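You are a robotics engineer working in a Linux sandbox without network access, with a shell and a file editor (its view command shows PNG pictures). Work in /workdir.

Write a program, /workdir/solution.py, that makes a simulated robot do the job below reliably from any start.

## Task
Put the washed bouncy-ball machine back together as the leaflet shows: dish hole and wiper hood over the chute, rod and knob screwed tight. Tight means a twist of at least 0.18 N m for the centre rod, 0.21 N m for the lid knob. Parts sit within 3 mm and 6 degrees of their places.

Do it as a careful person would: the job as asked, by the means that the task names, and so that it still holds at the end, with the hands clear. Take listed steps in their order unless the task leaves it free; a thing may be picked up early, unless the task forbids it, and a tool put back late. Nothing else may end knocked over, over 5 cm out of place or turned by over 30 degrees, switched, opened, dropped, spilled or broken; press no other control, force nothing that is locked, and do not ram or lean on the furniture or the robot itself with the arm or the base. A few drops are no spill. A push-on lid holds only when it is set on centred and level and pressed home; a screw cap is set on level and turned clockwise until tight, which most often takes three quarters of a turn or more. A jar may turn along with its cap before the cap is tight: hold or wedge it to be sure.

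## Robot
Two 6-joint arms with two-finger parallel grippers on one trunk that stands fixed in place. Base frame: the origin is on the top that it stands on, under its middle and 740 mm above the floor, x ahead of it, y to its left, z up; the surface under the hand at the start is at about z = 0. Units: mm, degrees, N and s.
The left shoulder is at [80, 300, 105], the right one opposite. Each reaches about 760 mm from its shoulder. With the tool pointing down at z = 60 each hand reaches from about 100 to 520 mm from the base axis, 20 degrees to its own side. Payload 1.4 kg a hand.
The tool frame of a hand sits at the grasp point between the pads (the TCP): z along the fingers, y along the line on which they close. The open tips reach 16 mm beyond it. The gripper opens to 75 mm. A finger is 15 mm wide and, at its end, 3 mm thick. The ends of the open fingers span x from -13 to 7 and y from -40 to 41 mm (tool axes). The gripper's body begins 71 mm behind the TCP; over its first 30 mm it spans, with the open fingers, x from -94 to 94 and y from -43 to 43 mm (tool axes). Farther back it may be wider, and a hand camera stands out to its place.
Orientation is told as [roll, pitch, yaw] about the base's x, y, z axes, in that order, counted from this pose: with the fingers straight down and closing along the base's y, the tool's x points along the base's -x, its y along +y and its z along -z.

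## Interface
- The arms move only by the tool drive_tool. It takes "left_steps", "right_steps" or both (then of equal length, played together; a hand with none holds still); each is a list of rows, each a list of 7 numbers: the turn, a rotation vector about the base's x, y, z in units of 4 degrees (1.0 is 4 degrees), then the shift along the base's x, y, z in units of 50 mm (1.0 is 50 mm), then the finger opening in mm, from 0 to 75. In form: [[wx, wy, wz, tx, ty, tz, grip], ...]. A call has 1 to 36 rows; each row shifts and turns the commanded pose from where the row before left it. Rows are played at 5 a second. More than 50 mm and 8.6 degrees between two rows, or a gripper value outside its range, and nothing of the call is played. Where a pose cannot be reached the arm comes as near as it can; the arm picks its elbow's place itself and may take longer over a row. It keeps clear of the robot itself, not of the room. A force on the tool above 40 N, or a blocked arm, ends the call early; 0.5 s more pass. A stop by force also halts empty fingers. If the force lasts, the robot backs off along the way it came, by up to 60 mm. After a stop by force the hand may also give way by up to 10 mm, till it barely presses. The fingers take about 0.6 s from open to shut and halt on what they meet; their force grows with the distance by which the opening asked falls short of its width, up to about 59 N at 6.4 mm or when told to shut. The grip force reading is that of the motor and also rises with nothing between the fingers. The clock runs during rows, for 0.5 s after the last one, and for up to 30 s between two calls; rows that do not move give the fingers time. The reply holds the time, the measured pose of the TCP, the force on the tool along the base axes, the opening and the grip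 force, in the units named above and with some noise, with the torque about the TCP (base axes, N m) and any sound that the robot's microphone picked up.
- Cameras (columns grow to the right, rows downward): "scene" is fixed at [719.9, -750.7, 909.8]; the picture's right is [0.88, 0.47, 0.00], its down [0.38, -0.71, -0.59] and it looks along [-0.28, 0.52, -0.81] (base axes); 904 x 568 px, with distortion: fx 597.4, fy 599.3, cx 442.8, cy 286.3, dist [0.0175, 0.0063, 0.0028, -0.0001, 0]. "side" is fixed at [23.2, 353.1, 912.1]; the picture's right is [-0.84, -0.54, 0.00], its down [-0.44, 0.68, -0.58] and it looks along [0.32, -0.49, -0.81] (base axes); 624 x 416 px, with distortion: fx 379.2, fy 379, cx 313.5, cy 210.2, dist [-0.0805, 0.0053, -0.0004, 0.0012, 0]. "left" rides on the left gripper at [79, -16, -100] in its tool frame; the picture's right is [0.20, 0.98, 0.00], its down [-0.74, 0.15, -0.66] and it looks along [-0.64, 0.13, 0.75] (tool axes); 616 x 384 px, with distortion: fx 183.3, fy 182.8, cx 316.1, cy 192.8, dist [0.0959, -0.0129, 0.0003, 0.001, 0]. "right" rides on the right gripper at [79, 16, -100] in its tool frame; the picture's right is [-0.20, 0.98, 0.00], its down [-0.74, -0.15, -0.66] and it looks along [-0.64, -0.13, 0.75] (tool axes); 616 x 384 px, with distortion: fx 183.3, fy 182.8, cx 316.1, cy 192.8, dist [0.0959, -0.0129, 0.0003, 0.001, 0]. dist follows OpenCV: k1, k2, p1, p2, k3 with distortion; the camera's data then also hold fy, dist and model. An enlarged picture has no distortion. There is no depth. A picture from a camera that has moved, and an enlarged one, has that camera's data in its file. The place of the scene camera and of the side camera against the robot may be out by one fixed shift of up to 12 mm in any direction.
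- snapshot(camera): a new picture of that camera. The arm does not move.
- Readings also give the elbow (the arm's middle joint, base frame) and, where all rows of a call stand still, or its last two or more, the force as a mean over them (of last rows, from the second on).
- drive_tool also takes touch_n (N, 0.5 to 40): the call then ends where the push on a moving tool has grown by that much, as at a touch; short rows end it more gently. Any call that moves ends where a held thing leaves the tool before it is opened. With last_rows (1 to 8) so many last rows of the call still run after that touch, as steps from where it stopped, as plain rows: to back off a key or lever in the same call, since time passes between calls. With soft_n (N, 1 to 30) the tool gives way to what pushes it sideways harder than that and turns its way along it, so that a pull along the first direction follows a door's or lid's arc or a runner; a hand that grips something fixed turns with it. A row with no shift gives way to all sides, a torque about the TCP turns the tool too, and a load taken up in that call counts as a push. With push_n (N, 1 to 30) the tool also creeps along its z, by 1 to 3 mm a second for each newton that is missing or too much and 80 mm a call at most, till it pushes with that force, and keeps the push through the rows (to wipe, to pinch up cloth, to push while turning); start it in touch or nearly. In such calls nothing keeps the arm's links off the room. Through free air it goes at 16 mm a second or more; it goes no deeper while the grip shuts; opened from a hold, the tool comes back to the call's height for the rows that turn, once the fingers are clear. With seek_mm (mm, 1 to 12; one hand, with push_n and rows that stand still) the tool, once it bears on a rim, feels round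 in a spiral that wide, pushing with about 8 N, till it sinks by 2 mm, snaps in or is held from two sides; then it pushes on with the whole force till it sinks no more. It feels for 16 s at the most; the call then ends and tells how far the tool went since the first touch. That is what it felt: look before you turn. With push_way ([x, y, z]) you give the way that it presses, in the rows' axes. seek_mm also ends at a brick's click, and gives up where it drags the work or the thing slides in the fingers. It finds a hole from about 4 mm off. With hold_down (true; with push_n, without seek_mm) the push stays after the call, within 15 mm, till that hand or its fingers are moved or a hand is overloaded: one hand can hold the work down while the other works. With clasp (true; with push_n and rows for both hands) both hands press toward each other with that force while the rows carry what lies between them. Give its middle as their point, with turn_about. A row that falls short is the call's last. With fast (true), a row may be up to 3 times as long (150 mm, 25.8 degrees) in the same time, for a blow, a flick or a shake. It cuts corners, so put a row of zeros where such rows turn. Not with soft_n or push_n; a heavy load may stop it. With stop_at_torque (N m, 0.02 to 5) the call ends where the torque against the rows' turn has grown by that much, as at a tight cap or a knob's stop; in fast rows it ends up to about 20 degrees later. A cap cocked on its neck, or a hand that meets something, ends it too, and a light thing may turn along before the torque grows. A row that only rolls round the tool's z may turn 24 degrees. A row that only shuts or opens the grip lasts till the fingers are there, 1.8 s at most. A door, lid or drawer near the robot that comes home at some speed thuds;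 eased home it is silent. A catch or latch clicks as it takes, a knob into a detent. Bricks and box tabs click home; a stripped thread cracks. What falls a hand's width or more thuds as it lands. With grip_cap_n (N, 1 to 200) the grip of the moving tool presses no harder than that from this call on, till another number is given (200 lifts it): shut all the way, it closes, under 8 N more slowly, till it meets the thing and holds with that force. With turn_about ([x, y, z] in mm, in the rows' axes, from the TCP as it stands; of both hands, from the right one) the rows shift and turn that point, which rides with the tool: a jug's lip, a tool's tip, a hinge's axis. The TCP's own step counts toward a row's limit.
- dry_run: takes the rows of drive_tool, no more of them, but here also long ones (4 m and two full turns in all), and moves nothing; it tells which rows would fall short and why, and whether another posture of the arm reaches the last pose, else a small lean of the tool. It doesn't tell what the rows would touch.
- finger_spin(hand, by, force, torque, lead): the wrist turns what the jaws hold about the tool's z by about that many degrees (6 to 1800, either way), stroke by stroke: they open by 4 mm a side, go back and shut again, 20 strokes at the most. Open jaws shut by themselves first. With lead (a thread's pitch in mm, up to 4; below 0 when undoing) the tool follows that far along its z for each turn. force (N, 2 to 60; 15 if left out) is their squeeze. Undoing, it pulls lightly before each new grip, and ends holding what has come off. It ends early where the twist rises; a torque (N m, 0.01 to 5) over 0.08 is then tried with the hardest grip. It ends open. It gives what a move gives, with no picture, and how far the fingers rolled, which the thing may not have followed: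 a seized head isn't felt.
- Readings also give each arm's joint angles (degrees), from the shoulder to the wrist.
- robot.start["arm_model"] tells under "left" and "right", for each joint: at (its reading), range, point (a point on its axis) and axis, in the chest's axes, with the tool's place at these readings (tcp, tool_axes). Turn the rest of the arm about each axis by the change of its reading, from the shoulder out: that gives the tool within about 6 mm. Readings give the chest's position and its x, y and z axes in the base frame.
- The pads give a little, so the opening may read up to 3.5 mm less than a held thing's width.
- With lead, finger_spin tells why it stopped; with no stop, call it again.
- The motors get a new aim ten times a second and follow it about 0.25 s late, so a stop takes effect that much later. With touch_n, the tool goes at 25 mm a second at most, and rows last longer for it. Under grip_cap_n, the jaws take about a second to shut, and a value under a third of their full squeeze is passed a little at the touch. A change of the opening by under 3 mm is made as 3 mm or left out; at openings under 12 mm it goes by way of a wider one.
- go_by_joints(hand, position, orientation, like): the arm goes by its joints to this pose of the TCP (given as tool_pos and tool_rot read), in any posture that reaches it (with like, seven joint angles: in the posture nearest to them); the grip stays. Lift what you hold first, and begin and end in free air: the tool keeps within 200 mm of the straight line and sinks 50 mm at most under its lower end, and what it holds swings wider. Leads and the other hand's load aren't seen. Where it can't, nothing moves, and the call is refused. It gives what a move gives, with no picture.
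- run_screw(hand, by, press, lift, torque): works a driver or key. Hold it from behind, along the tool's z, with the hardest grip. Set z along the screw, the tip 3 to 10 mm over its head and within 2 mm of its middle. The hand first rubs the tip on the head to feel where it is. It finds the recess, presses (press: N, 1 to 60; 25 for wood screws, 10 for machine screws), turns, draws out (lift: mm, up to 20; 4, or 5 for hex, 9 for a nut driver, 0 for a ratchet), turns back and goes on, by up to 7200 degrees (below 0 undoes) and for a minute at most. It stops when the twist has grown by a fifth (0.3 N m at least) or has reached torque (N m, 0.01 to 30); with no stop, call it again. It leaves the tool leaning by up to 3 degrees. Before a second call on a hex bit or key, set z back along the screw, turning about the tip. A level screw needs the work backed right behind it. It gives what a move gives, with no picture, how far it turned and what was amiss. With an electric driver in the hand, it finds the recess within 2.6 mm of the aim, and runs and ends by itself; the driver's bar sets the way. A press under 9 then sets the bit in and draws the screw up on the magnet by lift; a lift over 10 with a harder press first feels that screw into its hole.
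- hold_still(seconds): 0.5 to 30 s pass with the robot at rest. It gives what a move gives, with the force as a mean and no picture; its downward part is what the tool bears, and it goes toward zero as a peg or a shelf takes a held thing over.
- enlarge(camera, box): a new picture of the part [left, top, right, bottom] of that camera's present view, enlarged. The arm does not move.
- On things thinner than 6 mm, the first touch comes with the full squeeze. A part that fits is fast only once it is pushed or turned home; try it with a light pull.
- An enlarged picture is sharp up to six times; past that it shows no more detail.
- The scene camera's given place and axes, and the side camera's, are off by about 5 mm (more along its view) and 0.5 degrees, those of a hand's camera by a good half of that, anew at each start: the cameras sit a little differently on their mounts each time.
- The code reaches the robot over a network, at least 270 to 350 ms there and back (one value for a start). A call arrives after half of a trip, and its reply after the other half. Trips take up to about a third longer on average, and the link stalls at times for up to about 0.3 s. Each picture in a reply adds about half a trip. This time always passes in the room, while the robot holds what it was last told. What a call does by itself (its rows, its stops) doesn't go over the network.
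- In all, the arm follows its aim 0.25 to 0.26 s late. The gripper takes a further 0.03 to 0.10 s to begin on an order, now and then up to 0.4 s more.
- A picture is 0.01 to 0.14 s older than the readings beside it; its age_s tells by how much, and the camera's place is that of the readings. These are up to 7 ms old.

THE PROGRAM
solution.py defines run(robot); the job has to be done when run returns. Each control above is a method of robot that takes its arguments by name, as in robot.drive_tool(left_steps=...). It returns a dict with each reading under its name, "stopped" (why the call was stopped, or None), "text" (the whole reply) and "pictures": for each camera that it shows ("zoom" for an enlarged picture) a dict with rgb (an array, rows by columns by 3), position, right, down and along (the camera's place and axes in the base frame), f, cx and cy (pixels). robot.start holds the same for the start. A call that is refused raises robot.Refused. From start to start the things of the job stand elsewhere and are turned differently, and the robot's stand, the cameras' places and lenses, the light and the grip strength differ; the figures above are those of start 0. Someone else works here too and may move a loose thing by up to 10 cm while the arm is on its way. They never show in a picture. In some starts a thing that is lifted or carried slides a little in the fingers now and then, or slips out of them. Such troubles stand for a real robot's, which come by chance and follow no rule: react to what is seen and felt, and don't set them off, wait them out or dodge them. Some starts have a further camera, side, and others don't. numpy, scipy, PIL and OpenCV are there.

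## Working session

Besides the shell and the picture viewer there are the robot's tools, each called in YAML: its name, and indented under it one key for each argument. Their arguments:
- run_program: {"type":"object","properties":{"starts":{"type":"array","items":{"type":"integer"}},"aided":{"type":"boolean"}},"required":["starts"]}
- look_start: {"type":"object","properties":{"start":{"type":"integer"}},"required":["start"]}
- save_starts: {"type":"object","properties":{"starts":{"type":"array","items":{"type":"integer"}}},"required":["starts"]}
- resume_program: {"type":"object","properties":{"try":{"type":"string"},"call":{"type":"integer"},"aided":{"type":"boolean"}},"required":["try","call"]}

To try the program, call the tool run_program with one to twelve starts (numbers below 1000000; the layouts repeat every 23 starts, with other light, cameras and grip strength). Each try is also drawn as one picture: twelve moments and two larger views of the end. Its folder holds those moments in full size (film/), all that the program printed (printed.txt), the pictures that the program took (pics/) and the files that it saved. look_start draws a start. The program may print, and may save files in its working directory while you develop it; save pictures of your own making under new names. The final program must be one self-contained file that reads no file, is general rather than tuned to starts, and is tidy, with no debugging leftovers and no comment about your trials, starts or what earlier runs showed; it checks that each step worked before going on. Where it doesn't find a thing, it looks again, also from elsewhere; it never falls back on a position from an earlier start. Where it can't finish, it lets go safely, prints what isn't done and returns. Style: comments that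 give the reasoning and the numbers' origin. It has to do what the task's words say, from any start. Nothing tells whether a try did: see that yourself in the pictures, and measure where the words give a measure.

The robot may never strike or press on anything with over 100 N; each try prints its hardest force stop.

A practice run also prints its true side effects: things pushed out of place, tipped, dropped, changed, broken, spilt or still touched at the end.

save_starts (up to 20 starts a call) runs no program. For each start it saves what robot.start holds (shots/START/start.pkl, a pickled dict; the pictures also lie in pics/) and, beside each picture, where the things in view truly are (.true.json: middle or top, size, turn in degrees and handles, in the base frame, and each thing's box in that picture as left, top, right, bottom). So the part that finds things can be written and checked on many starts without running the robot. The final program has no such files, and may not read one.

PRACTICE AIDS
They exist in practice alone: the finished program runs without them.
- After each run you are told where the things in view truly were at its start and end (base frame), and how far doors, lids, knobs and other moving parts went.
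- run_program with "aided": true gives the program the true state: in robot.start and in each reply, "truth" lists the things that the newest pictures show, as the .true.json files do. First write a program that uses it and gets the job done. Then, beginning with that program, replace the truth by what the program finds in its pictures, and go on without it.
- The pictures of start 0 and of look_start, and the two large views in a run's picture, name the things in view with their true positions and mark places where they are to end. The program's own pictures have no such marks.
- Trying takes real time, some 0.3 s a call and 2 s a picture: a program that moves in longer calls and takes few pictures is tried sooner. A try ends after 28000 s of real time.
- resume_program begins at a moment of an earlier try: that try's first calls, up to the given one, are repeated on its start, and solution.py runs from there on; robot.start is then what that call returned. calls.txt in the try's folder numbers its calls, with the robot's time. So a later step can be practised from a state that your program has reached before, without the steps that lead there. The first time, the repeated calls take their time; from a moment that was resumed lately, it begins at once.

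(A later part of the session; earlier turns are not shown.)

```bash
cd /workdir; cat src/f_fit.py src/e_view.py
```

```text
# ---------------------------------------------------------------- where everything is

def spread(tilt, yaw, xy, z):
    """Covariance of a twist, from standard deviations in degrees and mm."""
    return np.diag(np.square([tilt, tilt, yaw, xy, xy, z]))


def lever(d):
    """Maps a twist about a point to the same motion about that point plus d."""
    A = np.eye(6)
    A[3:, :3] = np.radians(np.cross(np.eye(3), d)).T
    return A


def axes_of(T):
    return np.kron(np.eye(2), T[:3, :3])


class Sight:
    """One thing in one picture: the model's edge samples and the picture's edges near them."""

    def __init__(self, view, thing):
        self.view, self.thing, self.other = view, thing, view.camera
        self.pts, self.match, self.bold = np.zeros((0, 3)), 0.0, 0.0

    def search(self, belief, reach):
        self.pts, self.normal = belief.outline(self.view, self.thing)
        if len(self.pts) < 12:
            self.pts = self.pts[:0]
            return
        self.uv, depth = self.view.project(apply(belief.pose(self.thing), self.pts))
        self.px = self.view.f / np.median(depth)
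        self.offsets, self.strength = self.view.edges_across(self.uv, self.normal, int(reach * self.px) + 3)

    def rows(self, belief, width):
        """Weighted misses and their change with a twist of the thing. width: tolerance in mm."""
        if len(self.pts) == 0:
            return np.zeros((0, 6)), np.zeros(0)
        view, T = self.view, belief.pose(self.thing)
        view.T = belief.pose(view.camera)
        X = apply(T, self.pts)
        miss = self.offsets - ((view.project(X)[0] - self.uv) * self.normal).sum(1)[:, None]
        near = self.strength * np.exp(-0.5 * (miss / max(width * self.px, 0.9)) ** 2)
        total = near.sum(1)
        miss = (near * miss).sum(1) / (total + 1e-9)
        self.match = float(near.max(1).mean())
        self.bold = float((near / (27 - 26 * self.strength)).max(1).mean())  # edges three times as strong count half
        J = view.rates(X, self.normal, T[:3, 3])
        # Errors of the model and of the edges run along whole edges, so many samples count as few.
        sigma = np.hypot(max(0.15, 0.4 * width) * self.px, 0.35) * np.sqrt(max(1.0, len(X) / 40))
        scale = np.sqrt(total / (total + 0.15)) / sigma
        return J * scale[:, None], miss * scale


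class Tie:
    """A thing lies at T in the frame of another (or of the base), give or take cov (base axes)."""

    def __init__(self, thing, other, T, cov=None, weight=None):
        self.thing, self.other, self.T = thing, other, T
        self.weight = np.linalg.inv(np.linalg.cholesky(cov)) if weight is None else weight

    def rows(self, belief, width):
        return self.weight, self.weight @ twist_to(belief.pose(self.thing), belief.pose(self.other) @ self.T)


PLAY = 0.13  # degrees by which a joint's play shifts it, depending on how it last moved


class Belief:
    """Poses of arms, cameras and things with one joint covariance: an iterated Kalman filter.

    Each pose hangs on a parent (a hand, the foot, or None for the base). An arm is known by its
    base's pose and its joints' offsets, sag and play, so each picture from a hand teaches it too.
    """

    def __init__(self):
        self.value, self.parent, self.at, self.shapes, self.q = {}, {}, {}, {}, {}
        self.P = np.zeros((0, 0))
        for side in SIDES:
            # Spreads as found by comparing hand pictures of known things with the joint readings.
            self.add(side + " base", pose(p=BASE[side]), spread(1.2, 0.1, 8, 4))
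            self.add(side + " offset", np.zeros(6), np.diag(np.square([1.6, 1.6, 1.6, 2, 1.6, 3])))
            self.add(side + " sag", np.zeros(6), np.diag(np.square([0, 0.1, 0.1, 0.4, 0.8, 3])))
            self.add(side + " play", np.zeros(6), np.eye(6) * PLAY ** 2)
            self.parent[side] = side + " base"

    def copy(self):
        twin = copy.copy(self)
        twin.__dict__.update({key: item.copy() for key, item in vars(self).items()})
        return twin

    def add(self, name, value, cov, parent=None):
        """Sets a pose afresh, independent of all else; cov is in the parent's axes."""
        if name not in self.at:
            self.at[name] = slice(len(self.P), len(self.P) + 6)
            self.P = np.pad(self.P, (0, 6))
        i = self.at[name]
        self.P[i], self.P[:, i] = 0, 0
        self.P[i, i] = cov
        self.value[name], self.parent[name] = value, parent

    def blur(self, name, cov):
        """The thing may have moved by cov (base axes)."""
        R = axes_of(self.pose(self.parent[name]))
        self.P[self.at[name], self.at[name]] += R.T @ cov @ R

    def attach(self, name, parent):
        A = np.eye(len(self.P))
        A[self.at[name]] = axes_of(self.pose(parent)).T @ self.jac(name, parent)
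        self.P = A @ self.P @ A.T
        self.value[name], self.parent[name] = self.pose(name, parent), parent

    def read(self, side, q):
        """Takes new joint readings. A joint that has moved forgets where it was in its play."""
        keep, i = np.exp(-np.abs(q - self.q.get(side, q)) / 1.0), self.at[side + " play"]
        self.P[i] *= keep[:, None]
        self.P[:, i] *= keep
        self.P[i, i] += np.diag(1 - keep ** 2) * PLAY ** 2
        self.value[side + " play"] = self.value[side + " play"] * keep
        self.q[side] = q
        self.value[side + " weight"] = gravity(side, q)
        self.refresh()

    def refresh(self):
        for side, q in self.q.items():
            self.value[side] = pose(p=-BASE[side]) @ chain(side, q + self.linkage(side).offset)[6]

    def linkage(self, side):
        offset, sag, play, weight = (self.value[side + key] for key in (" offset", " sag", " play", " weight"))
        return Linkage(side, self.value[side + " base"] @ pose(p=-BASE[side]), offset + sag * weight + play)

    def pose(self, name, seen_from=None):
        if seen_from is not None:
            return inv(self.pose(seen_from)) @ self.pose(name)
        return np.eye(4) if name is None else self.pose(self.parent[name]) @ self.value[name]

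    def jac(self, name, other=None):
        """How a pose twists (base axes) with the unknowns, by itself or against another."""
        J, origin = np.zeros((6, len(self.P))), self.pose(name)[:3, 3]
        for link, sign in ((name, 1), (other, -1)):
            while link is not None:
                part = sign * lever(origin - self.pose(link)[:3, 3]) @ axes_of(self.pose(self.parent[link]))
                if link in SIDES:
                    part = part @ jacobian(link, self.q[link] + self.linkage(link).offset)
                    for key, scale in ((" offset", 1), (" play", 1), (" sag", self.value[link + " weight"])):
                        J[:, self.at[link + key]] += part * scale
                else:
                    J[:, self.at[link]] += part
                link = self.parent[link]
        return J

    def cov(self, name, other=None):
        J = self.jac(name, other)
        return J @ self.P @ J.T

    def step(self, prior, facts, width=0.0):
        """One Gauss-Newton step toward the best mix of the prior belief and the facts."""
        if not facts:
            return
        rows = [fact.rows(self, width) for fact in facts]
        J = np.vstack([self.jac(fact.thing, fact.other) for fact in facts])
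        H = block_diag(*[A.T @ A for A, _ in rows])
        x = np.concatenate([twist_to(prior.value[n], self.value[n]) if self.value[n].ndim == 2
                            else self.value[n] - prior.value[n] for n in self.at])
        PJ = prior.P @ J.T
        gain = PJ @ np.linalg.inv(np.eye(len(J)) + H @ J @ PJ)
        x = gain @ (np.concatenate([A.T @ miss for A, miss in rows]) + H @ J @ x)
        for n, i in self.at.items():
            self.value[n] = twisted(prior.value[n], x[i]) if self.value[n].ndim == 2 else prior.value[n] + x[i]
        P = prior.P - gain @ H @ PJ.T
        self.P = (P + P.T) / 2
        self.refresh()

    def learn(self, *facts):
        self.step(self.copy(), facts)

    def outline(self, view, name, most=500):
        view.T = self.pose(view.camera)
        toward = lambda n: apply(self.pose(n), self.shapes[n].middle) - view.T[:3, 3]
        size = lambda n: np.arcsin(min(1.0, self.shapes[n].radius / norm(toward(n))))
        others = [apply(self.pose(n), shape.tris) for n, shape in self.shapes.items() if n != name and not shape.clear
                  and unit(toward(n)) @ unit(toward(name)) > np.cos(size(n) + size(name))]
        return view.outline(self.shapes[name], self.pose(name), others, most)

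    def lines(self, view, group):
        """Some 200 edge samples of these things, in the base frame, with their normals in the picture."""
        lines = [(self.pose(n), *self.outline(view, n, 150)) for n in group]
        X, normal = np.vstack([apply(T, pts) for T, pts, _ in lines]), np.vstack([n for *_, n in lines])
        return X[::len(X) // 200 + 1], normal[::len(X) // 200 + 1]

    def in_view(self, view, group):
        """The share of these things that is in the picture and not hidden by anything else."""
        view.T = self.pose(view.camera)
        X = np.vstack([apply(self.pose(n), cover(self.shapes[n])[:, :3]) for n in group])
        X = X[::len(X) // 150 + 1]
        uv, depth = view.project(X)
        others = [apply(self.pose(n), shape.tris) for n, shape in self.shapes.items() if n not in group and not shape.clear]
        free = ~behind_balls(X, view.T[:3, 3], view.arms) & ~hidden(X, view.T[:3, 3], np.vstack(others))
        return float((view.shows(uv) & (depth > 20) & free).mean())

    def catch(self, view, group):
        """Searches a picture for things that move as one, as far as they may be off: many poses are
        drawn by chance, and the best are varied while the picture's edges are made sharper."""
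        X, normal = self.lines(view, group)
        if len(X) < 20:
            return None
        T = self.pose(group[0])
        px = view.f / np.median(view.project(X)[1])
        J = view.rates(X, normal, T[:3, 3]) / (px * np.sqrt(len(X)))
        # The doubt is split into independent ways to move, each with the mm by which it shifts the edges.
        root = np.linalg.cholesky(self.cov(group[0], view.camera) + 1e-6 * np.eye(6))
        _, shift, ways = np.linalg.svd(J @ root, full_matrices=False)
        if shift[0] < 0.6:
            return None
        ways = ways @ root.T
        rng = np.random.default_rng(0)
        x = 1.5 * rng.normal(size=(int(np.clip(4 * np.prod(1 + 2.5 * shift), 600, 20000)), 6)) * (shift > 0.3)
        for blur in (2.0, 1.4, 1.0, 0.7, 0.5):
            moves = x @ ways
            points = X + moves[:, None, 3:] + np.cross(np.radians(moves[:, None, :3]), X - T[:3, 3])
            score = view.agreement(points, normal, blur * px)
            x = x[np.argsort(0.006 * score.max() * (x * x).sum(1) - score)[:30]]
            best = x[0]
            x = np.vstack([x, np.repeat(x, 25, 0) + rng.normal(size=(750, 6)) * np.minimum(0.5, 0.4 * blur / shift)])
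        return Tie(group[0], view.camera, inv(view.T) @ twisted(T, best @ ways), weight=J / 0.5)

    def fitted(self, view, names, wide=True):
        """The belief after pulling these things onto a picture's edges, and the sights that did it."""
        trial, hints, groups = self.copy(), [], {}
        for name in names if wide else []:
            groups.setdefault("foot" if self.parent[name] == "foot" else name, []).append(name)
        for group in groups.values():
            hint = trial.catch(view, group)
            if hint is not None:
                hints.append(hint)
                trial.step(self, hints)
        sights = [Sight(view, name) for name in names]
        for widths in ((1.6, 1.3, 1.0, 0.8), (0.6, 0.45, 0.3, 0.3, 0.25, 0.25)):
            for sight in sights:
                sight.search(trial, 2.5 * widths[0])
            for width in widths:
                trial.step(self, sights, width)
        return trial, sights


# ---------------------------------------------------------------- pictures

class View:
    """An enlarged (so undistorted) picture; told is the camera's pose as the robot reports it."""

    def __init__(self, camera, picture):
        self.camera, self.rgb = camera, picture["rgb"]
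        self.f, self.centre = picture["f"], np.array([picture["cx"], picture["cy"]], float)
        axes = np.c_[picture["right"], picture["down"], picture["along"]]
        self.told = pose(Rotation.from_matrix(axes).as_matrix(), picture["position"])
        self.T = self.told
        self.size = np.array(self.rgb.shape[1::-1])
        self.arms, self.fields = np.zeros((0, 4)), {}
        # Edges are measured against the brightness round them; the 25 keeps grain in the dark from counting.
        self.smooth = cv2.GaussianBlur(self.rgb.astype(np.float32) + 25, (0, 0), 0.9)

    def project(self, X):
        x = (np.asarray(X, float) - self.T[:3, 3]) @ self.T[:3, :3]
        depth = np.maximum(x[..., 2], 1.0)
        return x[..., :2] / depth[..., None] * self.f + self.centre, depth

    def ray(self, uv):
        uv = (np.asarray(uv, float) - self.centre) / self.f
        return np.concatenate([uv, np.ones_like(uv[..., :1])], -1) @ self.T[:3, :3].T

    def on_level(self, uv, z):
        d = self.ray(uv)
        return self.T[:3, 3] + d * ((z - self.T[2, 3]) / np.minimum(d[..., 2:], -1e-3))

    def rates(self, X, normal, about):
        """How many pixels points move along their normals with a twist about a point."""
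        uv, depth = self.project(X)
        g = np.c_[normal * self.f, -(normal * (uv - self.centre)).sum(1)] / depth[:, None] @ self.T[:3, :3].T
        return np.c_[np.radians(np.cross(X - about, g)), g]

    def shows(self, uv, border=3):
        return ((uv > border) & (uv < self.size - 1 - border)).all(-1)

    def outline(self, shape, T, others=(), most=600):
        """Visible edge samples of a shape: their points in its frame and their normals in the picture."""
        back = inv(T)
        eye = apply(back, self.T[:3, 3])
        pts, tan = shape.edges(eye)
        if len(pts) > 2 * most:
            pick = np.linspace(0, len(pts) - 1, 2 * most).astype(int)
            pts, tan = pts[pick], tan[pick]
        uv, depth = self.project(apply(T, pts))
        along = self.project(apply(T, pts + tan))[0] - uv
        # Edges seen nearly end on have no clear direction.
        keep = self.shows(uv) & (depth > 20) & (np.linalg.norm(along, axis=1) * depth > 0.3 * self.f)
        if not shape.clear:
            keep[keep] = ~hidden(pts[keep], eye, shape.tris)
        keep[keep] = ~behind_balls(apply(T, pts[keep]), self.T[:3, 3], self.arms)
        for tris in others:
            keep[keep] = ~hidden(apply(T, pts[keep]), self.T[:3, 3], tris)
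        return pts[keep], unit(along[keep])[:, ::-1] * [1, -1]

    def edges_across(self, uv, normal, reach, count=4):
        """The strongest edges on a line across each sample: their offsets (px) and strengths (0 to 1)."""
        s = np.arange(-reach - 2, reach + 3, dtype=np.float32)
        line = (uv[:, None] + s[:, None] * normal[:, None]).astype(np.float32)
        side = (normal[:, None, ::-1] * [1, -1]).astype(np.float32)
        level = sum(cv2.remap(self.smooth, line + k * side, None, cv2.INTER_LINEAR, borderMode=cv2.BORDER_REPLICATE)
                    for k in (-4, -2, 0, 2, 4)) / 5
        d = (level[:, 2:] - level[:, :-2]) / 2
        # Grain and soft shadows are mostly grey, so a change of hue counts double.
        grey = d.mean(-1, keepdims=True)
        g = np.sqrt(grey[..., 0] ** 2 + 4 * ((d - grey) ** 2).mean(-1))
        a, b, c = g[:, :-2], g[:, 1:-1], g[:, 2:]
        peak = np.where((b > a) & (b >= c), b, 0) / level[:, 2:-2].mean(-1)
        offset = s[2:-2] + 0.5 * (a - c) / np.minimum(a - 2 * b + c, -1e-6)
        best = np.argsort(-peak, axis=1)[:, :count]
        peak = np.take_along_axis(peak, best, 1) ** 3
        return np.where(peak > 0, np.take_along_axis(offset, best, 1), 0), peak / (peak + FAINT ** 3)

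    def directions(self, shrink):
        """Edge directions as unit vectors of the doubled angle, in a picture shrunk that many times."""
        if shrink not in self.fields:
            small = np.log(cv2.resize(self.smooth, None, fx=1 / shrink, fy=1 / shrink, interpolation=cv2.INTER_AREA))
            small = 2 * small - small.mean(-1, keepdims=True)
            gx, gy = (cv2.Scharr(small, cv2.CV_32F, i, 1 - i, scale=1 / 32) for i in (1, 0))
            J = np.dstack([(gx * gx - gy * gy).mean(-1), 2 * (gx * gy).mean(-1)])
            power = (gx * gx + gy * gy).mean(-1)
            # Measured against the neighbourhood, a strong edge is no wider than a faint one.
            self.fields[shrink] = J / (0.5 * power + cv2.GaussianBlur(power, (0, 0), 1.5) + (1.3 * FAINT) ** 2)[..., None]
        return self.fields[shrink]

    def agreement(self, X, normal, blur):
        """How well sets of points (..., n, 3) lie on edges with these normals, give or take blur pixels."""
        shrink = int(np.clip(blur / 2, 1, 4))
        blur = max(blur / shrink, 0.7)
        field = cv2.GaussianBlur(self.directions(shrink), (0, 0), blur) * np.hypot(1, blur)
        uv = ((self.project(X)[0] + 0.5) / shrink - 0.5).astype(np.float32)
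        doubled = np.stack([normal[..., 0] ** 2 - normal[..., 1] ** 2, 2 * normal[..., 0] * normal[..., 1]], -1)
        return np.maximum((cv2.remap(field, uv, None, cv2.INTER_LINEAR) * doubled).sum(-1), -0.1).mean(-1)


FAINT = 0.012  # change of log brightness per pixel at which an edge counts half
```

```bash
cd /workdir; cat src/i_rig.py; cat dbg.py; cat prog_full.py; cat mk.py
```

```text
# ---------------------------------------------------------------- the robot

class Trouble(Exception):
    """A step did not work out."""


class Moved(Trouble):
    """A thing was found in a new place, so the plan is out of date."""


def ease(count):
    return (1 - np.cos(np.pi * np.arange(1, count + 1) / count)) / 2


class Rig:
    """The arms and cameras. All poses that go in and out are true ones, not readings."""

    def __init__(self, robot):
        self.robot, self.belief, self.rng = robot, Belief(), np.random.default_rng(0)
        self.lenses, self.mounts = robot.start["pictures"], {side: [] for side in SIDES}
        self.aim = {side: tool_of(side, robot.start) for side in SIDES}
        self.lag = {side: np.zeros(6) for side in SIDES}
        self.held = None  # the leg under way, while its part is in the hand
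        self.grip = {side: float(np.clip(robot.start[side + "_width"], 0, 75)) for side in SIDES}
        self.take(robot.start)
        for camera, picture in self.lenses.items():
            told = View(camera, picture).told
            # The spreads are the mounting errors that the task names.
            if camera in SIDES:
                self.belief.add(camera + " eye", inv(self.aim[camera]) @ told, spread(0.2, 0.2, 3.2, 3.2), camera)
            else:
                self.belief.add(camera + " eye", told, spread(0.5, 0.5, 8, 8))

    def take(self, reply):
        self.reply = reply
        for side in SIDES:
            self.belief.read(side, solve_joints(side, tool_of(side, reply))[0])
            self.belief.shapes[side] = make_fingers(round(self.width(side)))

    def width(self, side):
        return self.reply[side + "_width"]

    def wrench(self, side):
        return np.r_[self.reply[side + "_wrist_torque"], self.reply[side + "_force"]]

    def holds(self, side):
        return self.held is not None and self.held.side == side

    def frames(self, side):
        return self.belief.linkage(side).frames(self.belief.q[side])

    def joints(self, side, T):
        q, room = self.belief.linkage(side).joints(T)
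        if np.min(room) < 0:
            raise Trouble("out of the %s arm's reach" % side)
        return q

    # Rows count from the commanded pose (the aim), which the robot doesn't tell, so it is tracked here.

    def aim_for(self, side, q, press=0.0):
        """The aim under which the arm rests at q, its load borne, or pressed down by that many N."""
        if self.holds(side):
            centre = chain(side, q)[6][:3, :3] @ apply(self.belief.value[self.held.name], self.held.part.shape.middle)
            force = UP * (self.held.part.weight - press)
            q = q + give(side, q, np.r_[np.cross(centre, force) / 1000, force])
        return twisted(chain(side, q)[6], self.lag[side])

    def note_lag(self, side):
        """At rest in free air: friction leaves the arm a little off its goal, so aim off by as much."""
        miss = twist_to(self.aim_for(side, self.belief.q[side]), self.aim[side])
        self.lag[side] = self.lag[side] + miss * (0.9 if norm(miss[3:]) > 2.5 else 0.6)

    def play(self, side, aims, **options):
        """Sends the aim through these poses, one a row. Returns why it was stopped, or None."""
        way = [self.aim[side]]
        for T in aims:
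            start, d = way[-1], twist_to(way[-1], T)
            count = int(max(norm(d[:3]) / 8, norm(d[3:]) / 45)) + 1  # within the limits of a row
            way += [twisted(start, d * (k + 1) / count) for k in range(count)]
        rows = [[*map(float, twist_to(a, b) / [4, 4, 4, 50, 50, 50]), self.grip[side]] for a, b in zip(way, way[1:])]
        for i in range(0, len(rows), 36):
            try:
                self.take(self.robot.drive_tool(**{side + "_steps": rows[i:i + 36]}, **options))
            except self.robot.Refused as refusal:
                raise Trouble("a move was refused: %s" % refusal) from None
            self.aim[side] = way[min(i + 36, len(rows))]
            stopped = self.reply["stopped"] or ("out of reach" if "out of reach" in self.reply["text"] else None)
            if stopped:
                # The aim is then left about where the tool got to.
                self.aim[side] = self.aim_for(side, self.belief.q[side])
                return stopped
        return None

    def move(self, side, stretches, free=True, press=0.0, **options):
        """Goes through lists of joint angles, halting after each so that the lagging arm cuts no corner."""
        off, aims = twist_to(self.aim_for(side, self.belief.q[side], press), self.aim[side]), []
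        for qs in stretches:
            aims += [twisted(self.aim_for(side, q, press), off * (1 - t)) for q, t in zip(qs, ease(len(qs)))]
            aims, off = aims + aims[-1:], np.zeros(6)
        stopped = self.play(side, aims, **options)
        if free and not stopped:
            self.note_lag(side)
        return stopped

    def glide(self, side, *goals, pace=8.0, **options):
        """Straight lines through these poses, at about pace mm a row, easing in and out."""
        stretches = []
        for start, T in zip((self.belief.pose(side), *goals), goals):
            d = twist_to(start, T)
            shares = ease(int(max(norm(d[3:]) / pace, norm(d[:3]) / 4)) + 3)
            stretches.append(self.joints(side, np.array([twisted(start, d * t) for t in shares])))
        stopped = self.move(side, stretches, **options)
        if stopped:
            raise Trouble("the %s hand was stopped: %s" % (side, stopped))

    def follow(self, side, corners):
        """Straight lines in joint angles; slower with a load."""
        stretches = []
        for a, b in zip(corners, corners[1:]):
            fine = chain(side, np.linspace(a, b, 20))[6]
            rates = np.array([twist_to(A, B) for A, B in zip(fine, fine[1:])]) * 19
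            rows = max(np.linalg.norm(rates[:, 3:], axis=1).max() / 28, np.linalg.norm(rates[:, :3], axis=1).max() / 4.8)
            stretches.append(a + np.outer(ease(int(rows * (1.4 if self.holds(side) else 1)) + 3), b - a))
        return self.move(side, stretches)

    def set_grip(self, side, opening, **options):
        self.grip[side] = float(opening)
        self.play(side, [self.aim[side]] * 3, **options)

    def photo(self, camera, X=None):
        """An enlarged picture that holds the points X, or the whole view."""
        lens, belief = self.lenses[camera], self.belief
        size = np.array(lens["rgb"].shape[1::-1], float)
        low, high = np.zeros(2), size
        if X is not None:
            x = apply(inv(belief.pose(camera + " eye")), X)
            x = np.clip(x[:, :2] / np.maximum(x[:, 2:], 10), -1.5, 1.5)
            k1, k2 = lens.get("dist", (0, 0))[:2]
            r2 = (x * x).sum(1, keepdims=True)
            uv = np.clip(x * (1 + k1 * r2 + k2 * r2 ** 2) * lens["f"] + [lens["cx"], lens["cy"]], 0, size)
            half = np.clip(((uv.max(0) - uv.min(0) + 8) / size).max(), 1 / 6, 1) * size / 2
            middle = np.clip((uv.max(0) + uv.min(0)) / 2, half, size - half)
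            low, high = middle - half, middle + half
        reply = self.robot.enlarge(camera=camera, box=[int(round(v)) for v in (*low, *high)])
        view = View(camera + " eye", reply["pictures"]["zoom"])
        if camera in SIDES:
            # The arm creeps on a little after its last reading, which the picture's pose tells.
            self.mounts[camera].append(inv(tool_of(camera, self.reply)) @ view.told)
            belief.read(camera, solve_joints(camera, view.told @ inv(np.mean(self.mounts[camera], 0)))[0])
        return self.masked(view)

    def masked(self, view):
        """Tells a view where it was taken from and what the robot hides in it."""
        view.T, balls = self.belief.pose(view.camera), [TRUNK + [0, 0, 0, 4]]
        for side in SIDES:
            frames = self.frames(side)
            hand = carried(frames[6], hand_balls(side, 75)[2 * len(FINGER):])
            balls += [carried(frames[k], b) for k, b in LINK_BALLS.items()]
            balls.append(hand[np.linalg.norm(hand[:, :3] - view.T[:3, 3], axis=1) > hand[:, 3] + 65])  # not the camera's bracket
        view.arms = np.vstack(balls)
        return view
# ---- debugging wrapper (never part of the final program)
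import pickle, time, traceback, os
np.set_printoptions(precision=2, suppress=True, linewidth=200)
LOG = open('log.txt', 'w')
def log(*a):
    print(*a, file=LOG, flush=True)
class Spy:
    def __init__(self, robot, n=0):
        self._r, self.n, self.truth, self.start, self.t = robot, n, {}, robot.start, 0
        self.Refused = robot.Refused
        self._note(robot.start)
    def _note(self, r):
        for t in r.get('truth', []): self.truth[NAMES.get(t['name'], t['name'])] = dict(t, n=self.n)
        self.t = r.get('t', self.t)
    def __getattr__(self, k):
        f = getattr(self._r, k)
        def g(**kw):
            r = f(**kw); self.n += 1; self._note(r)
            if k != 'enlarge':
                s = 'left' if 'left_steps' in kw or kw.get('hand') == 'left' else 'right'
                log('  #%d t%.0f %s %s n%d %s' % (self.n, self.t, k[:4], s[0], len(kw.get(s + '_steps', ())), {a: b for a, b in kw.items() if 'steps' not in a} or ''),
                    r.get(s + '_tool_pos'), 'F', r.get(s + '_force'), 'M', r.get(s + '_wrist_torque'), 'w', r.get(s + '_width'), r.get('stopped') or '', r.get('sound') or '')
                extra = [l for l in r['text'].split('\n') if l.strip() and not l.startswith(('left_', 'right_', 'chest', 't:', 'truth')) and 'joints allow' not in l and 'every row is in' not in l]
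                if extra: log('     TEXT', ' | '.join(extra)[:400])
            return r
        return g
def true_err(job, n, old=False):
    t = job.robot.truth.get(n)
    if t is None or (t['n'] != job.robot.n and not old) or n not in SHAPES: return ''
    T = job.belief.pose(n); c = apply(T, SHAPES[n].middle)
    return 'err%s yaw%.1f tilt%.1f/%.1f' % (np.round(c - t['centre'], 1), wrap(yaw_of(T) - t['yaw'], 360 / PARTS[n].fold if n in PARTS else 360), tilt_of(T), t.get('tilt', 0))
def true_seat(job, n):
    t, f = job.robot.truth.get(n), job.robot.truth.get('foot')
    if t is None or f is None: return ''
    F = truth_pose(f); S = F @ raised(PARTS[n].seat, -PARTS[n].thread * (n in job.machine))
    d = F[:3, :3].T @ (np.array(t['centre']) - apply(S, SHAPES[n].middle))
    return 'TRUE %s yaw %.0f tilt %.0f (#%d)' % (np.round(d, 1), wrap(t['yaw'] - f['yaw'], 360 / PARTS[n].fold), t.get('tilt', 0), t['n'])
SAVE = dict(pics=True, views=False)
_see = Scout.see
_fitted = Belief.fitted
LAST = {}
def fitted(self, view, names, wide=True):
    trial, sights = _fitted(self, view, names, wide)
    LAST.update({s.thing: (s.match, len(s.pts)) for s in sights}); return trial, sights
Belief.fitted = fitted
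def see(self, v, names, *a, **k):
    before = self.belief.copy(); t0 = time.process_time(); LAST.clear()
    if SAVE['views']:
        os.makedirs('v', exist_ok=True)
        b = before.copy(); b.shapes = {n: (None if n in SHAPES else s) for n, s in b.shapes.items()}
        open('v/%04d.pkl' % self.robot.n, 'wb').write(dumb((b, [dict(vars(v), smooth=None, fields={})], names, self.robot.truth)))
    out = _see(self, v, names, *a, **k)
    wide = k.get('keep') is False
    rel = true_seat(self, self.held.name) if self.held and 'foot' in names and not wide else ''
    if rel:
        d = twist_to(self.held.part.seat @ self.held.put, self.belief.pose(self.held.name, 'foot')); rel += ' BELIEF %s' % np.round(d[[3, 4, 5, 2, 0, 1]], 1)
    log(' see #%d %s %.1fs' % (self.robot.n, v.camera[:-4], time.process_time() - t0),
        '; '.join('%s%s %.2f/%d%s' % (n[:4], {True: '', False: '!!', None: '?'}[s], *LAST.get(n, (0, 0)), ' ' + true_err(self, n) if i < 1 and not rel and not wide else '') for i, (n, s) in enumerate(out.items()) if (not wide and (i == 0 or s is not None)) or s is False or (s and LAST[n][0] < .5)), rel)
    if SAVE['pics']:
        os.makedirs('o', exist_ok=True)
        im = np.clip(v.rgb[..., ::-1] * 1.0, 0, 255).astype(np.uint8)
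        for b, col in ((before, (0, 0, 255)), (self.belief, (0, 255, 255))):
            for n in names:
                pts, _ = b.outline(v, n, 200)
                for u in v.project(apply(b.pose(n), pts))[0]:
                    cv2.circle(im, (int(u[0] * 16), int(u[1] * 16)), 9, col, -1, cv2.LINE_AA, 4)
        cv2.imwrite('o/%04d.jpg' % self.robot.n, im, [1, 85])
    return out
Scout.see = see
def traced(name):
    f = getattr(Job, name)
    def g(self, *a, **k):
        log('>> %s #%d' % (name, self.robot.n), *[getattr(x, 'name', None) or (x if isinstance(x, str) else '') for x in a])
        try: r = f(self, *a, **k)
        except Trouble as e:
            if not getattr(e, 'told', 0): log('!! TROUBLE in %s: %r' % (name, e)); e.told = 1
            raise
        if r is not None: log('<< %s' % name, r)
        if name in ('insert', 'release', 'tighten'): log('  ', a[0].name, true_seat(self, a[0].name))
        return r
    setattr(Job, name, g)
for _n in ('pick', 'insert', 'release', 'put_down', 'tighten', 'survey', 'find', 'fell_in', 'sway', 'approach', 'recover', 'next_leg', 'clear_off'):
    if hasattr(Job, _n): traced(_n)
_play = Rig.play
def play(self, side, aims, **k):
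    r = _play(self, side, aims, **k)
    if not r and SAVE.get('lag'): log('       lag', np.round(twist_to(self.aim[side], tool_of(side, self.reply)), 1))
    return r
Rig.play = play
def save_state(job, tag):
    keep = {k: v for k, v in vars(job).items() if k != 'robot'}
    if job.held: keep['held'] = copy.copy(job.held); keep['held'].part = None
    b = keep['belief'] = job.belief.copy()
    b.shapes = {n: (None if n in SHAPES else s) for n, s in b.shapes.items()}
    pickle.dump((job.robot.n, job.robot.truth, dumb(keep)), open('state_%s.pkl' % tag, 'wb'))
    log('== state %s at call %d' % (tag, job.robot.n))
class _P(pickle.Pickler):
    def reducer_override(self, o):
        if type(o).__name__ in ('Belief', 'Shape', 'Hull', 'Lathe', 'Leg', 'Grasp', 'View'): return (dict, ({'__cls': type(o).__name__, **vars(o)},))
        return NotImplemented
def dumb(o):
    import io
    f = io.BytesIO(); _P(f).dump(o); return f.getvalue()
def undumb(o):
    if isinstance(o, dict):
        d = {k: undumb(v) for k, v in o.items()}
        if '__cls' in d:
            x = object.__new__(globals()[d.pop('__cls')]); x.__dict__.update(d); return x
        return d
    if isinstance(o, list): return [undumb(v) for v in o]
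    if isinstance(o, tuple): return tuple(undumb(v) for v in o)
    return o
def load_state(robot, path):
    n, truth, keep = pickle.load(open(path, 'rb'))
    job = object.__new__(Job); job.__dict__.update(undumb(pickle.loads(keep)))
    job.belief.shapes = {n: SHAPES.get(n, s) for n, s in job.belief.shapes.items()}
    if job.held: job.held.part = PARTS[job.held.name]
    if robot is not None:
        job.robot = Spy(robot, n); job.robot.truth = {**truth, **job.robot.truth}
    return job

LAGS = []
_note_lag = Rig.note_lag
def note_lag(self, side):
    held = self.held.name if self.holds(side) else None
    LAGS.append((self.robot.n, side, self.aim[side], self.belief.q[side], held, held and self.belief.value[held], self.wrench(side), self.lag[side]))
    pickle.dump(LAGS, open('lags.pkl', 'wb'))
    return _note_lag(self, side)
Rig.note_lag = note_lag
START = int(os.getcwd().split('start')[-1]) if 'start' in os.getcwd() else -1
_spot = Finder.spot
def spot(self, camera, names):
    t0 = time.process_time(); n0 = self.robot.n
    missing = _spot(self, camera, names)
    log('>> spot #%d-%d %s %.0fs' % (n0, self.robot.n, camera, time.process_time() - t0), 'missing', [m[:4] for m in missing],
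        '| found', '; '.join(n[:4] + ' ' + (true_err(self, n, True)) for n in names if n not in missing))
    return missing
Finder.spot = spot
_next = Job.next_leg
def next_leg(self):
    save_state(self, '%04d' % self.robot.n); t0 = time.process_time()
    leg = _next(self)
    if leg: log('== LEG #%d' % self.robot.n, leg.name, leg.side, 'g', leg.g, 'lean', leg.grasp.lean, 'low', leg.grasp.low, 'w', leg.grasp.width, 'cost %.1f' % leg.cost,
        'sweep %d' % leg.sweep if leg.sweep else 'seat' if leg.spot is None else np.r_[leg.spot[:2, 3], yaw_of(leg.spot)].round(), '%.0fs' % (time.process_time() - t0))
    return leg
Job.next_leg = next_leg
_survey = Job.survey
def survey(self):
    _survey(self)
    log('== SURVEY', '; '.join(n[:4] + ' ' + true_err(self, n, True) for n in self.loose() if n in SHAPES))
Job.survey = survey
_run = run
def run(robot):
    SAVE['views'] = START >= 0
    try: _run(Spy(robot))
    except Exception:
        log(traceback.format_exc()); print('ERR', traceback.format_exc().split('\n')[-2][-100:])
_seek = Finder.seek
def seek(self, camera, name, hints):
    t0 = time.process_time(); n0 = self.robot.n
    score, belief = _seek(self, camera, name, hints)
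    T = belief.pose(name) if belief else np.eye(4)
    log('>> seek #%d-%d %s %s %.0fs score %.2f' % (n0, self.robot.n, camera, name, time.process_time() - t0, score), apply(T, SHAPES[name].middle).round(), 'yaw %.0f tilt %.0f' % (yaw_of(T), tilt_of(T)),
        'truth', {k: v for k, v in self.robot.truth.get(name, {}).items() if k in ('centre', 'yaw', 'tilt')})
    return score, belief
Finder.seek = seek
_mis = Finder.misjudged
def misjudged(self, view, name):
    before = self.lead.get(name, 1); r = _mis(self, view, name)
    if before <= 0.1: log('>> misjudged #%d %s %s lead %.3f -> %.3f' % (self.robot.n, view.camera[:-4], name, before, self.lead.get(name, 1)), r)
    return r
Finder.misjudged = misjudged
import sys,dev
src=dev.load(*'abcdefghijklmnop')
if len(sys.argv)>1: src+=open('/workdir/truthinit.py').read()+open('/workdir/dbg.py').read()+open(sys.argv[1]).read()
compile(src,'solution.py','exec')
open('/workdir/solution.py','w').write(src)
print(len(src.split('\n')),'lines')
```

```bash
cd /workdir; cat src/jj_find.py
```

```text
# ---------------------------------------------------------------- finding things

# Colours as ranges of log(red / green), log(blue / green) and log brightness, each counted from the
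# table's in the same camera, which takes out its colour cast. Measured on known parts in many pictures.
RED, STEEL = ((0.45, 3), (-0.25, 0.2), (-3, 1)), ((-0.06, 0.19), (-0.05, 0.2), (-0.95, 1))
TABLE = ((-0.04, 0.04), (-0.04, 0.04), (-0.3, 0.3))
COLOURS = {  # in the order of the search: the plain ones first, which then hide no others
    "wheel": ((-3, -0.2), (0.35, 3), (-3, 1)),
    "jar": ((0.1, 0.5), (-4, -1.15), (-1.5, 1)),
    "leaflet": ((0.1, 0.2), (0.015, 0.11), (-0.12, 1)),
    "body": RED, "lid": RED,
    "foot": ((0.04, 0.2), (0.03, 0.2), (-2, -0.55)),
    "dish": ((0.1, 0.22), (-0.08, 0.05), (-0.4, 1)),
    "wiper": ((0.47, 1.1), (-3, -0.3), (-3, 1)),
    "cup": ((-3, -0.2), (-3, -0.15), (-3, -0.3)),
    "knob": ((0.13, 0.44), (-1.15, -0.35), (-1.1, 0)),
    "globe": ((-0.12, -0.02), (0.03, 0.15), (-0.45, 0.05)),
    "mechanism": STEEL, "chute": STEEL, "rod": STEEL,
}
FOUND = 0.5  # share of edges that a thing must show when nothing else says that it is there
LOOKS = ((-65, 40), (-25, -60), (-55, 80), (0, 80), (30, -80), (55, 40))  # first and last joint: they cover the table
UNSURE = spread(0.03, 30, 100, 0.1)  # upright on the table, but anywhere
ROCKING = spread(0.6, 0, 0, 0.4)  # how a part lies on its side is known less well
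SIDE_FACES = {  # normals of those faces of a part's hull on which it can lie firmly; the flat parts have none
    "cup": [(0, 1, 0), (1, 0, 0)], "chute": [(1, 0, 0), (-1, 0, 0), (0, 1, 0)],
    "body": [(1, 0, 0), (-1, 0, 0), (0, 1, 0), (0, -1, 0)], "mechanism": [(0, 1, 0), (0, -0.85, -0.52), (0, -0.85, 0.52)],
    "wiper": [(0.97, 0.23, 0.13), (-0.97, 0.23, 0.13)], "rod": [(1, 0, 0.08)], "globe": [(1, 0, 0)], "knob": [(1, 0, 0)],
}


@functools.lru_cache(None)
def core(name):
    """Points inside the coloured part of a thing; of the jar that is the lid alone."""
    shape = SHAPES[name]
    X = np.random.default_rng(0).uniform(shape.low, shape.high, (12000, 3))
    return X[(shape.distance(X) < 0) & (X[:, 2] > (110 if name == "jar" else 0))][:50]


@functools.lru_cache(None)
def stances(name):
    """The ways in which a part may stand after a fall: upright, or on one of its broad sides."""
    turns = [turn(unit(np.cross(UP, down)) * np.degrees(np.arccos(-down[2]))) for down in SIDE_FACES.get(name, ())]
    return [np.eye(4)] + [pose(R, -R @ SHAPES[name].middle * [1, 1, 0] - UP * (SHAPES[name].corners @ R[2]).min()) for R in turns]


def middle_of(name, T):
    return apply(T, SHAPES[name].middle) * [1, 1, 0]


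def lies(T):
    return tilt_of(T) > 20


def whole_turn(name, T):
    """Degrees after which a thing that stands like this looks the same again."""
    return 360 if lies(T) else 360 // (PARTS[name].fold if name in PARTS else ROUND if name == "jar" else 1)


def spun(name, T, yaw):
    return twisted(T, np.r_[UP * yaw, 0, 0, 0], middle_of(name, T))


def first(items):
    return items[0]


def sample(field, uv):
    flat_uv = uv.reshape(-1, uv.shape[-2], 2).astype(np.float32)
    values = [cv2.remap(field, flat_uv[i:i + 30000], None, cv2.INTER_NEAREST) for i in range(0, len(flat_uv), 30000)]
    return np.vstack(values).reshape(uv.shape[:-1])


class Finder(Scout):
    def __init__(self, robot):
        super().__init__(robot)
        self.green = {}  # for each camera: how many pixels of table it was taken from, and the table's colour
        self.lead = {}  # for each part: by how much its way round has fitted better than any other
        self.upset = set()  # the parts that have been lost, and so may have fallen over
        self.witness = {}  # for each thing that has only been found by one fair fit: the camera that did it

    def tints(self, view):
        """Each pixel's colour, counted from the table's, and which pixels the robot leaves free."""
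        level = np.log(view.smooth - 13)
        tints = np.dstack([level[..., 0] - level[..., 1], level[..., 2] - level[..., 1], level.mean(-1)])
        uv = np.stack(np.meshgrid(*[np.arange(2, n, 4) for n in view.size]), -1)
        X = view.on_level(uv, 0)
        free = ~behind_balls(X.reshape(-1, 3), view.T[:3, 3], view.arms + [0, 0, 0, 3]).reshape(X.shape[:2])
        # Right before the robot, nearly all that is greenish is table.
        some = tints[2::4, 2::4]
        green = some[free & (np.abs(X[..., :2] - [330, 0]) < [200, 330]).all(-1) & (np.abs(some[..., :2].sum(-1) + 0.3) < 0.12)]
        if len(green) > self.green.get(view.camera, (30,))[0]:
            self.green[view.camera] = len(green), np.median(green, 0)
        free = cv2.resize(free.astype(np.uint8), tuple(view.size), interpolation=cv2.INTER_NEAREST)
        return tints - self.green.get(view.camera, (0, np.inf))[1], free

    def colour_maps(self, view, group):
        """What each pixel says for being inside a thing, and for being just outside it; 0 where it is hidden."""
        tints, free = self.tints(view)
        for name, shape in self.belief.shapes.items():
            for solid in shape.solids * (name not in group):
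                uv, depth = view.project(apply(self.belief.pose(name), solid.tris.reshape(-1, 3)))
                if depth.min() > 5:
                    hull = cv2.convexHull(np.round(uv).astype(np.int32))
                    cv2.polylines(cv2.fillConvexPoly(free, hull, 0), [hull], True, 0, 3)
        within = lambda ranges: cv2.inRange(tints, *zip(*np.array(ranges, float).tolist())) > 0
        table = within(TABLE)
        mine = np.any([within(COLOURS[n]) for n in group], 0) & ~table
        if group == ["leaflet"]:  # its print counts as paper
            paper = mine.astype(np.uint8) * free
            for outline in cv2.findContours(paper, cv2.RETR_EXTERNAL, cv2.CHAIN_APPROX_SIMPLE)[0]:
                cv2.fillConvexPoly(paper, cv2.convexHull(outline), 1)
            mine = (paper > 0) & ~table
        return np.float32(free * (2.0 * mine - 1)), np.float32(free * (1.0 * table - mine))

    def vacant(self, name, X):
        """Which of these points on the table are beside the machine and the robot's feet, whose grey passes for steel."""
        taken = [*FIXTURES.values(), *(thing for n, thing in self.things([name]).items() if n == "foot")]
        return np.all([shape.distance(apply(inv(T), X + 6 * UP)) > -4 for shape, T, _ in taken], 0)

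    def likely_places(self, view, name, stance=np.eye(4)):
        """(score, pose) of places on the table where a picture shows a thing's colour in its outline, and table round it."""
        group = self.group(name)
        inside, outside = self.colour_maps(view, group)
        inner = np.vstack([apply(self.belief.pose(n, name) if n != name else stance, core(n)) for n in group])[::len(group)]
        corners = apply(stance, self.envelope(name))
        corners = corners[::len(corners) // 48 + 1]
        step = np.clip(np.ptp(corners[:, :2], axis=0).max() / 12, 4, 20)
        P = np.stack(np.meshgrid(np.arange(-100, 900, step), np.arange(-800, 800, step), [0.0]), -1).reshape(-1, 3)
        P = P[(self.table.distance(P) < SHIFT + 20) & self.vacant(name, P)]
        P = P[(sample(inside, view.project(P[:, None] + inner[:12] * [0.3, 0.3, 1])[0]) > 0).mean(1) > 0.15, None]
        if len(P) == 0:
            return []
        ways, scores = unit(ring(4, 0)[0][:, :2]), []
        yaws = range(0, whole_turn(name, stance), 30 if step < 20 else 15)
        for yaw in yaws:
            uv, depth = view.project(P + apply(flat(0, 0, 0, yaw), corners))
            rim = np.take_along_axis(uv, np.einsum("nik,jk->nji", uv, ways).argmax(-1)[..., None], 1)
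            rim += ways * (2 + 1.2 * step * view.f / depth.mean(1))[:, None, None]
            rim = np.concatenate([rim, (rim + np.roll(rim, 1, 1)) / 2], 1)
            within = sample(inside, view.project(P + apply(flat(0, 0, 0, yaw), inner))[0])
            beside = sample(outside, rim).mean(1)
            # The leaflet faces the robot; other tables have leaflets too, but they are not green.
            facing = unit(P[:, 0]) @ flat(0, 0, 0, yaw)[:3, 1] > 0.3 if name == "leaflet" else True
            scores.append((within.mean(1) + beside) * (beside > 0.05) * facing)
        scores, places = np.array(scores), []
        while scores.max() > 0.3 and len(places) < 3:
            k, i = np.unravel_index(scores.argmax(), scores.shape)
            places.append((scores[k, i], flat(*P[i, 0], yaws[k]) @ stance))
            scores[:, np.linalg.norm(P[:, 0] - P[i, 0], axis=1) < 30 + 6 * step] = 0
        return places

    def placed(self, name, T):
        belief = self.belief.copy()
        belief.add(name, T, UNSURE + ROCKING * lies(T))
        belief.shapes[name] = SHAPES[name]
        return belief

    def try_out(self, view, name, guess):
        """The score and the belief after fitting a thing afresh from a guess."""
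        belief = self.placed(name, guess)
        # A guess tells in which direction the thing lies from the camera, but hardly how far off.
        ray = guess[:3, 3] - belief.pose(view.camera)[:3, 3]
        cov = spread(5, 5, 2, 2) + block_diag(np.zeros((3, 3)), 0.01 * np.outer(ray, ray))
        belief.learn(Tie(name, view.camera, belief.pose(name, view.camera), cov))
        trial, scores, _ = self.judge(belief, view, self.group(name))
        # A few edges fit anywhere, so a good part of the thing has to be in sight.
        share = trial.in_view(view, self.group(name)) * self.vacant(name, middle_of(name, trial.pose(name))[None])[0]
        return scores.get(name, 0) * min(1, share / 0.6), trial

    def quarters(self, view, name, T):
        """Fits of a part at T and turned by quarters; some show their way round only by a hole or a slot."""
        yaws = range(0, whole_turn(name, T) if name in PARTS else 1, 90)
        return [self.try_out(view, name, spun(name, T, yaw)) for yaw in yaws]

    def identify(self, view, name, T):
        """Tries a thing every way round near T. The likeliest fits, each as its score and its belief."""
        reach = 12 + 0.15 * SHAPES[name].radius
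        grid = np.linspace(-reach, reach, 21)
        shifts, guesses = np.stack(np.meshgrid(grid, grid, [0.0]), -1).reshape(-1, 1, 3), []
        for yaw in range(0, whole_turn(name, T), 15) if name != "leaflet" else range(-12, 13, 3):
            guess = spun(name, T, yaw)
            X, normal = self.placed(name, guess).lines(view, self.group(name))
            if len(X) > 20:
                px = view.f / np.median(view.project(X)[1])
                scores = view.agreement(X + shifts, normal, max(reach / 10, 0.035 * SHAPES[name].radius) * px)
                guesses.append((-scores.max(), yaw, shifted(guess, shifts[scores.argmax(), 0])))
        fits = {}
        for _, yaw, guess in sorted(guesses, key=lambda guess: guess[:2]):
            if len(fits) < 3 and all(abs(wrap(yaw - other, whole_turn(name, T))) > 25 for other in fits):
                fits[yaw] = self.try_out(view, name, guess)
        score, belief = max(fits.values(), key=first, default=(0, None))
        return [*fits.values(), *(self.quarters(view, name, belief.pose(name)) if score > 0.35 else ())]

    def every_stance(self, view, name, middle):
        return [fit for T in stances(name) for fit in self.identify(view, name, shifted(T, middle - middle_of(name, T)))]

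    def overview(self, camera, missing):
        """A camera's whole view. The things that are known tell how it truly stands; the plainest go first."""
        whole = self.photo(camera)
        known = sorted(set(self.loose()) - set(missing), key=lambda n: (
            -self.belief.in_view(whole, [n]) * min(SHAPES[n].radius, 70) * (n in PARTS and n != "globe"), n))
        self.see(whole, [n for name in known for n in self.group(name)])
        return whole

    def close_up(self, camera, name, *poses):
        """A picture that holds a thing in any of these poses, and if it is turned round or a little off."""
        middle, X = middle_of(name, poses[0]), np.vstack([apply(T, self.envelope(name)) for T in poses])
        rim = middle + ring(np.hypot(*(X - middle)[:, :2].T).max() + 12 + 0.15 * SHAPES[name].radius, 0)[0]
        return self.photo(camera, np.vstack([rim, rim + UP * X[:, 2].max()]))

    def spot(self, camera, names):
        """Looks for these things with one camera. Returns those that it didn't find."""
        whole, missing = self.overview(camera, names), list(names)
        for name in [n for n, witness in self.witness.items() if witness != camera and self.in_sight(camera, [n]) > 0.6]:
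            there = self.look(camera, [name])[name]
            if there is not None:
                del self.witness[name]
            if there is False:
                self.forget(name)
                missing.append(name)
        for name in list(missing):
            for _, T in self.likely_places(self.masked(whole), name) if name in missing else []:
                view = self.close_up(camera, name, T)
                # Parts of one colour are told apart by their edges.
                fits = [(*fit, n) for n in missing if COLOURS[n] == COLOURS[name] for fit in self.identify(view, n, T)]
                score, belief, best = max(fits, key=first, default=(0, None, name))
                if score > FOUND + 0.18 * (best == "leaflet"):  # its long edges fit even when it is slid along them
                    self.belief, self.lead[best] = belief, 0.0
                    self.witness.update({best: camera} if score < SURE else {})
                    missing.remove(best)
                if name not in missing:
                    break
        return missing

    def vantages(self, side=None):
        """Yields the cameras as they stand, and again each time that a free arm has gone to another look."""
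        yield from self.cameras(side)
        for count, look in enumerate(LOOKS):
            for side, mate in (SIDES, SIDES[::-1]):
                with contextlib.suppress(Trouble):
                    if not self.holds(side):
                        if not self.holds(mate):
                            self.park(mate)
                        self.rise(side)
                        self.travel(side, folded(side, *look, PEERING), wary=True)
                        yield from self.cameras(side)[:3 if count < 2 else 1]

    def survey(self):
        """Finds everything. The first looks are taken anyway, since they teach how each arm is bent."""
        self.wake()
        for side in SIDES:
            self.look(side, [side])
        missing, looks = list(COLOURS), 0
        for camera in self.vantages():
            looks += camera in SIDES
            if missing or self.witness or camera in SIDES:
                missing = self.spot(camera, missing)
            if not missing and looks >= (8 if self.witness else 4):
                break
        lost = [name for name in missing if name in PARTS]
        if lost:
            raise Trouble("can't find the " + ", ".join(lost))
        self.note_table()

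    def in_seat(self, camera, name):
        """Fits of a part in its seat and on its rims, if it was lost right over them."""
        part, T = PARTS[name], self.belief.pose(name, "foot")
        if name in self.machine or norm((T - part.seat)[:2, 3]) > 30:
            return
        view = self.photo(camera, self.around(self.machine, camera) + UP * part.shape.high[2] / 2)
        for h in (0, *part.gates):
            guess = self.placed(name, np.eye(4))
            guess.add(name, flat(*part.seat[:2, 3], part.seat[2, 3] + h, yaw_of(T)), spread(3, 4, 3, 3), "foot")
            trial, scores, _ = self.judge(guess, view, self.machine + [name])
            # The seat's own edges may pass for some of the part's.
            yield scores.get(name, 0) * min(1, trial.in_view(view, [name]) / 0.4) - 0.05, trial

    def seek(self, camera, name, hints):
        """The best fit of a lost part in one camera, where its colour shows or at the points hinted at."""
        whole, tried = self.masked(self.overview(camera, [name])), []
        fits = [(0, None), *self.in_seat(camera, name)]
        places = sorted((place for T in stances(name) for place in self.likely_places(whole, name, T)), key=first, reverse=True)
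        middles = [middle_of(name, T) for _, T in places]
        for middle in middles[:1] + [X for X in hints if whole.shows(whole.project(X + 20 * UP)[0])] + middles[1:]:
            if len(tried) < 4 and max(fits, key=first)[0] < SURE and all(norm(middle - X) > 15 for X in tried):
                tried.append(middle)
                view = self.close_up(camera, name, *(shifted(T, middle - middle_of(name, T)) for T in stances(name)))
                fits += self.every_stance(view, name, middle)
        return max(fits, key=first)

    def find(self, side, name):
        """Looks till the evidence for one place is enough: one good fit, two fair ones, or one where the part was last."""
        clues = [(0.15 * (name in self.belief.shapes), middle_of(name, self.belief.pose(name)))]
        self.upset.add(name)
        for camera in self.vantages(side):
            score, belief = self.seek(camera, name, [X for _, X in clues])
            if score > FOUND:
                clues.append((score - SEEN, middle_of(name, belief.pose(name))))
                if sum(weight for weight, X in clues if norm(X - clues[-1][1]) < 20) > 0.22:
                    break
        else:
            raise Trouble("can't find the " + name)
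        self.belief, self.lead[name] = belief, 0.0
        if belief.parent[name] and self.seated(PARTS[name]):
            self.machine.append(name)
        elif belief.parent[name]:
            belief.attach(name, None)
            del self.lead[name]

    def confirm(self, side, name):
        """Is the thing where it is thought to be? Asks one camera after the other."""
        group = self.group(name)
        for camera in self.cameras(side):
            if self.in_sight(camera, group) > 0.35:
                view = self.photo(camera, self.around(group, camera))
                there = self.see(view, group)[group[0]]
                if there:
                    self.misjudged(view, name)
                if there is not None:
                    return there
        return None

    def misjudged(self, view, name):
        """Keeps count of how much better a part fits as it is than another way round. If it doesn't, turns it and tells."""
        T = self.belief.pose(name)
        if self.lead.get(name, 1) > 0.1 or len(self.group(name)) > 1:
            return False
        part, alike, others = PARTS[name], [(0, None)], [(0, None)]
        fits = self.every_stance(view, name, middle_of(name, T)) if name in self.upset else self.identify(view, name, T)
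        for score, belief in [self.try_out(view, name, T)] + fits:
            angle = min(norm(twist_to(T @ way, belief.pose(name))[:3]) for way in part.turns)
            # From one place, a box on its side may look much like an upright one that is a little nearer.
            score -= 0.08 * (abs(tilt_of(T) - tilt_of(belief.pose(name))) > 20)
            (alike if angle < (12 if part.fold == ROUND else 7) else others).append((score, belief))
        score, belief = max(others, key=first)
        self.lead[name] += max(alike, key=first)[0] - score
        if self.lead[name] > -0.005:
            return False
        self.belief, self.lead[name] = belief, -self.lead[name]
        return True

    def look_round(self, side, name, near):
        """Checks a thing and those near a point, and finds again what isn't there. Moved, if any is elsewhere."""
        names = [n for n in self.loose() if n in PARTS and (n == name or norm((self.belief.pose(n)[:3, 3] - near)[:2]) < 330)]
        before = {n: self.belief.pose(n) for n in names}
        doubtful = [n for n in names if n == name and self.confirm(side, n) is False]
        if not doubtful and set(names) - {name}:
            there = self.see(self.photo(side), [n for n in names for n in self.group(n)], keep=False)
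            doubtful = [n for n in names if n != name and there[n] is False and self.confirm(side, n) is False]
        for n in doubtful:
            self.find(side, n)
        for n in names:
            moved = twist_to(before[n], self.belief.pose(n))
            if n not in self.loose() or norm(moved[3:]) > 12 or norm(moved[:2 + (whole_turn(n, before[n]) > 15)]) > 10:
                raise Moved(n)

    def approach(self, side, goal, name):
        """Crosses high over the table, makes sure that nothing has moved, and only then goes down."""
        target = self.belief.pose(name)[:3, 3] if name else goal()[:3, 3] * [1, 1, 0]
        lookout = self.above(side, goal(), target)
        self.rise(side)
        if lookout is not None:
            self.travel(side, lookout, wary=True)
        self.look_round(side, name, target)
        self.park(SIDES[side == "left"])
        self.travel(side, self.joints(side, goal()))
```

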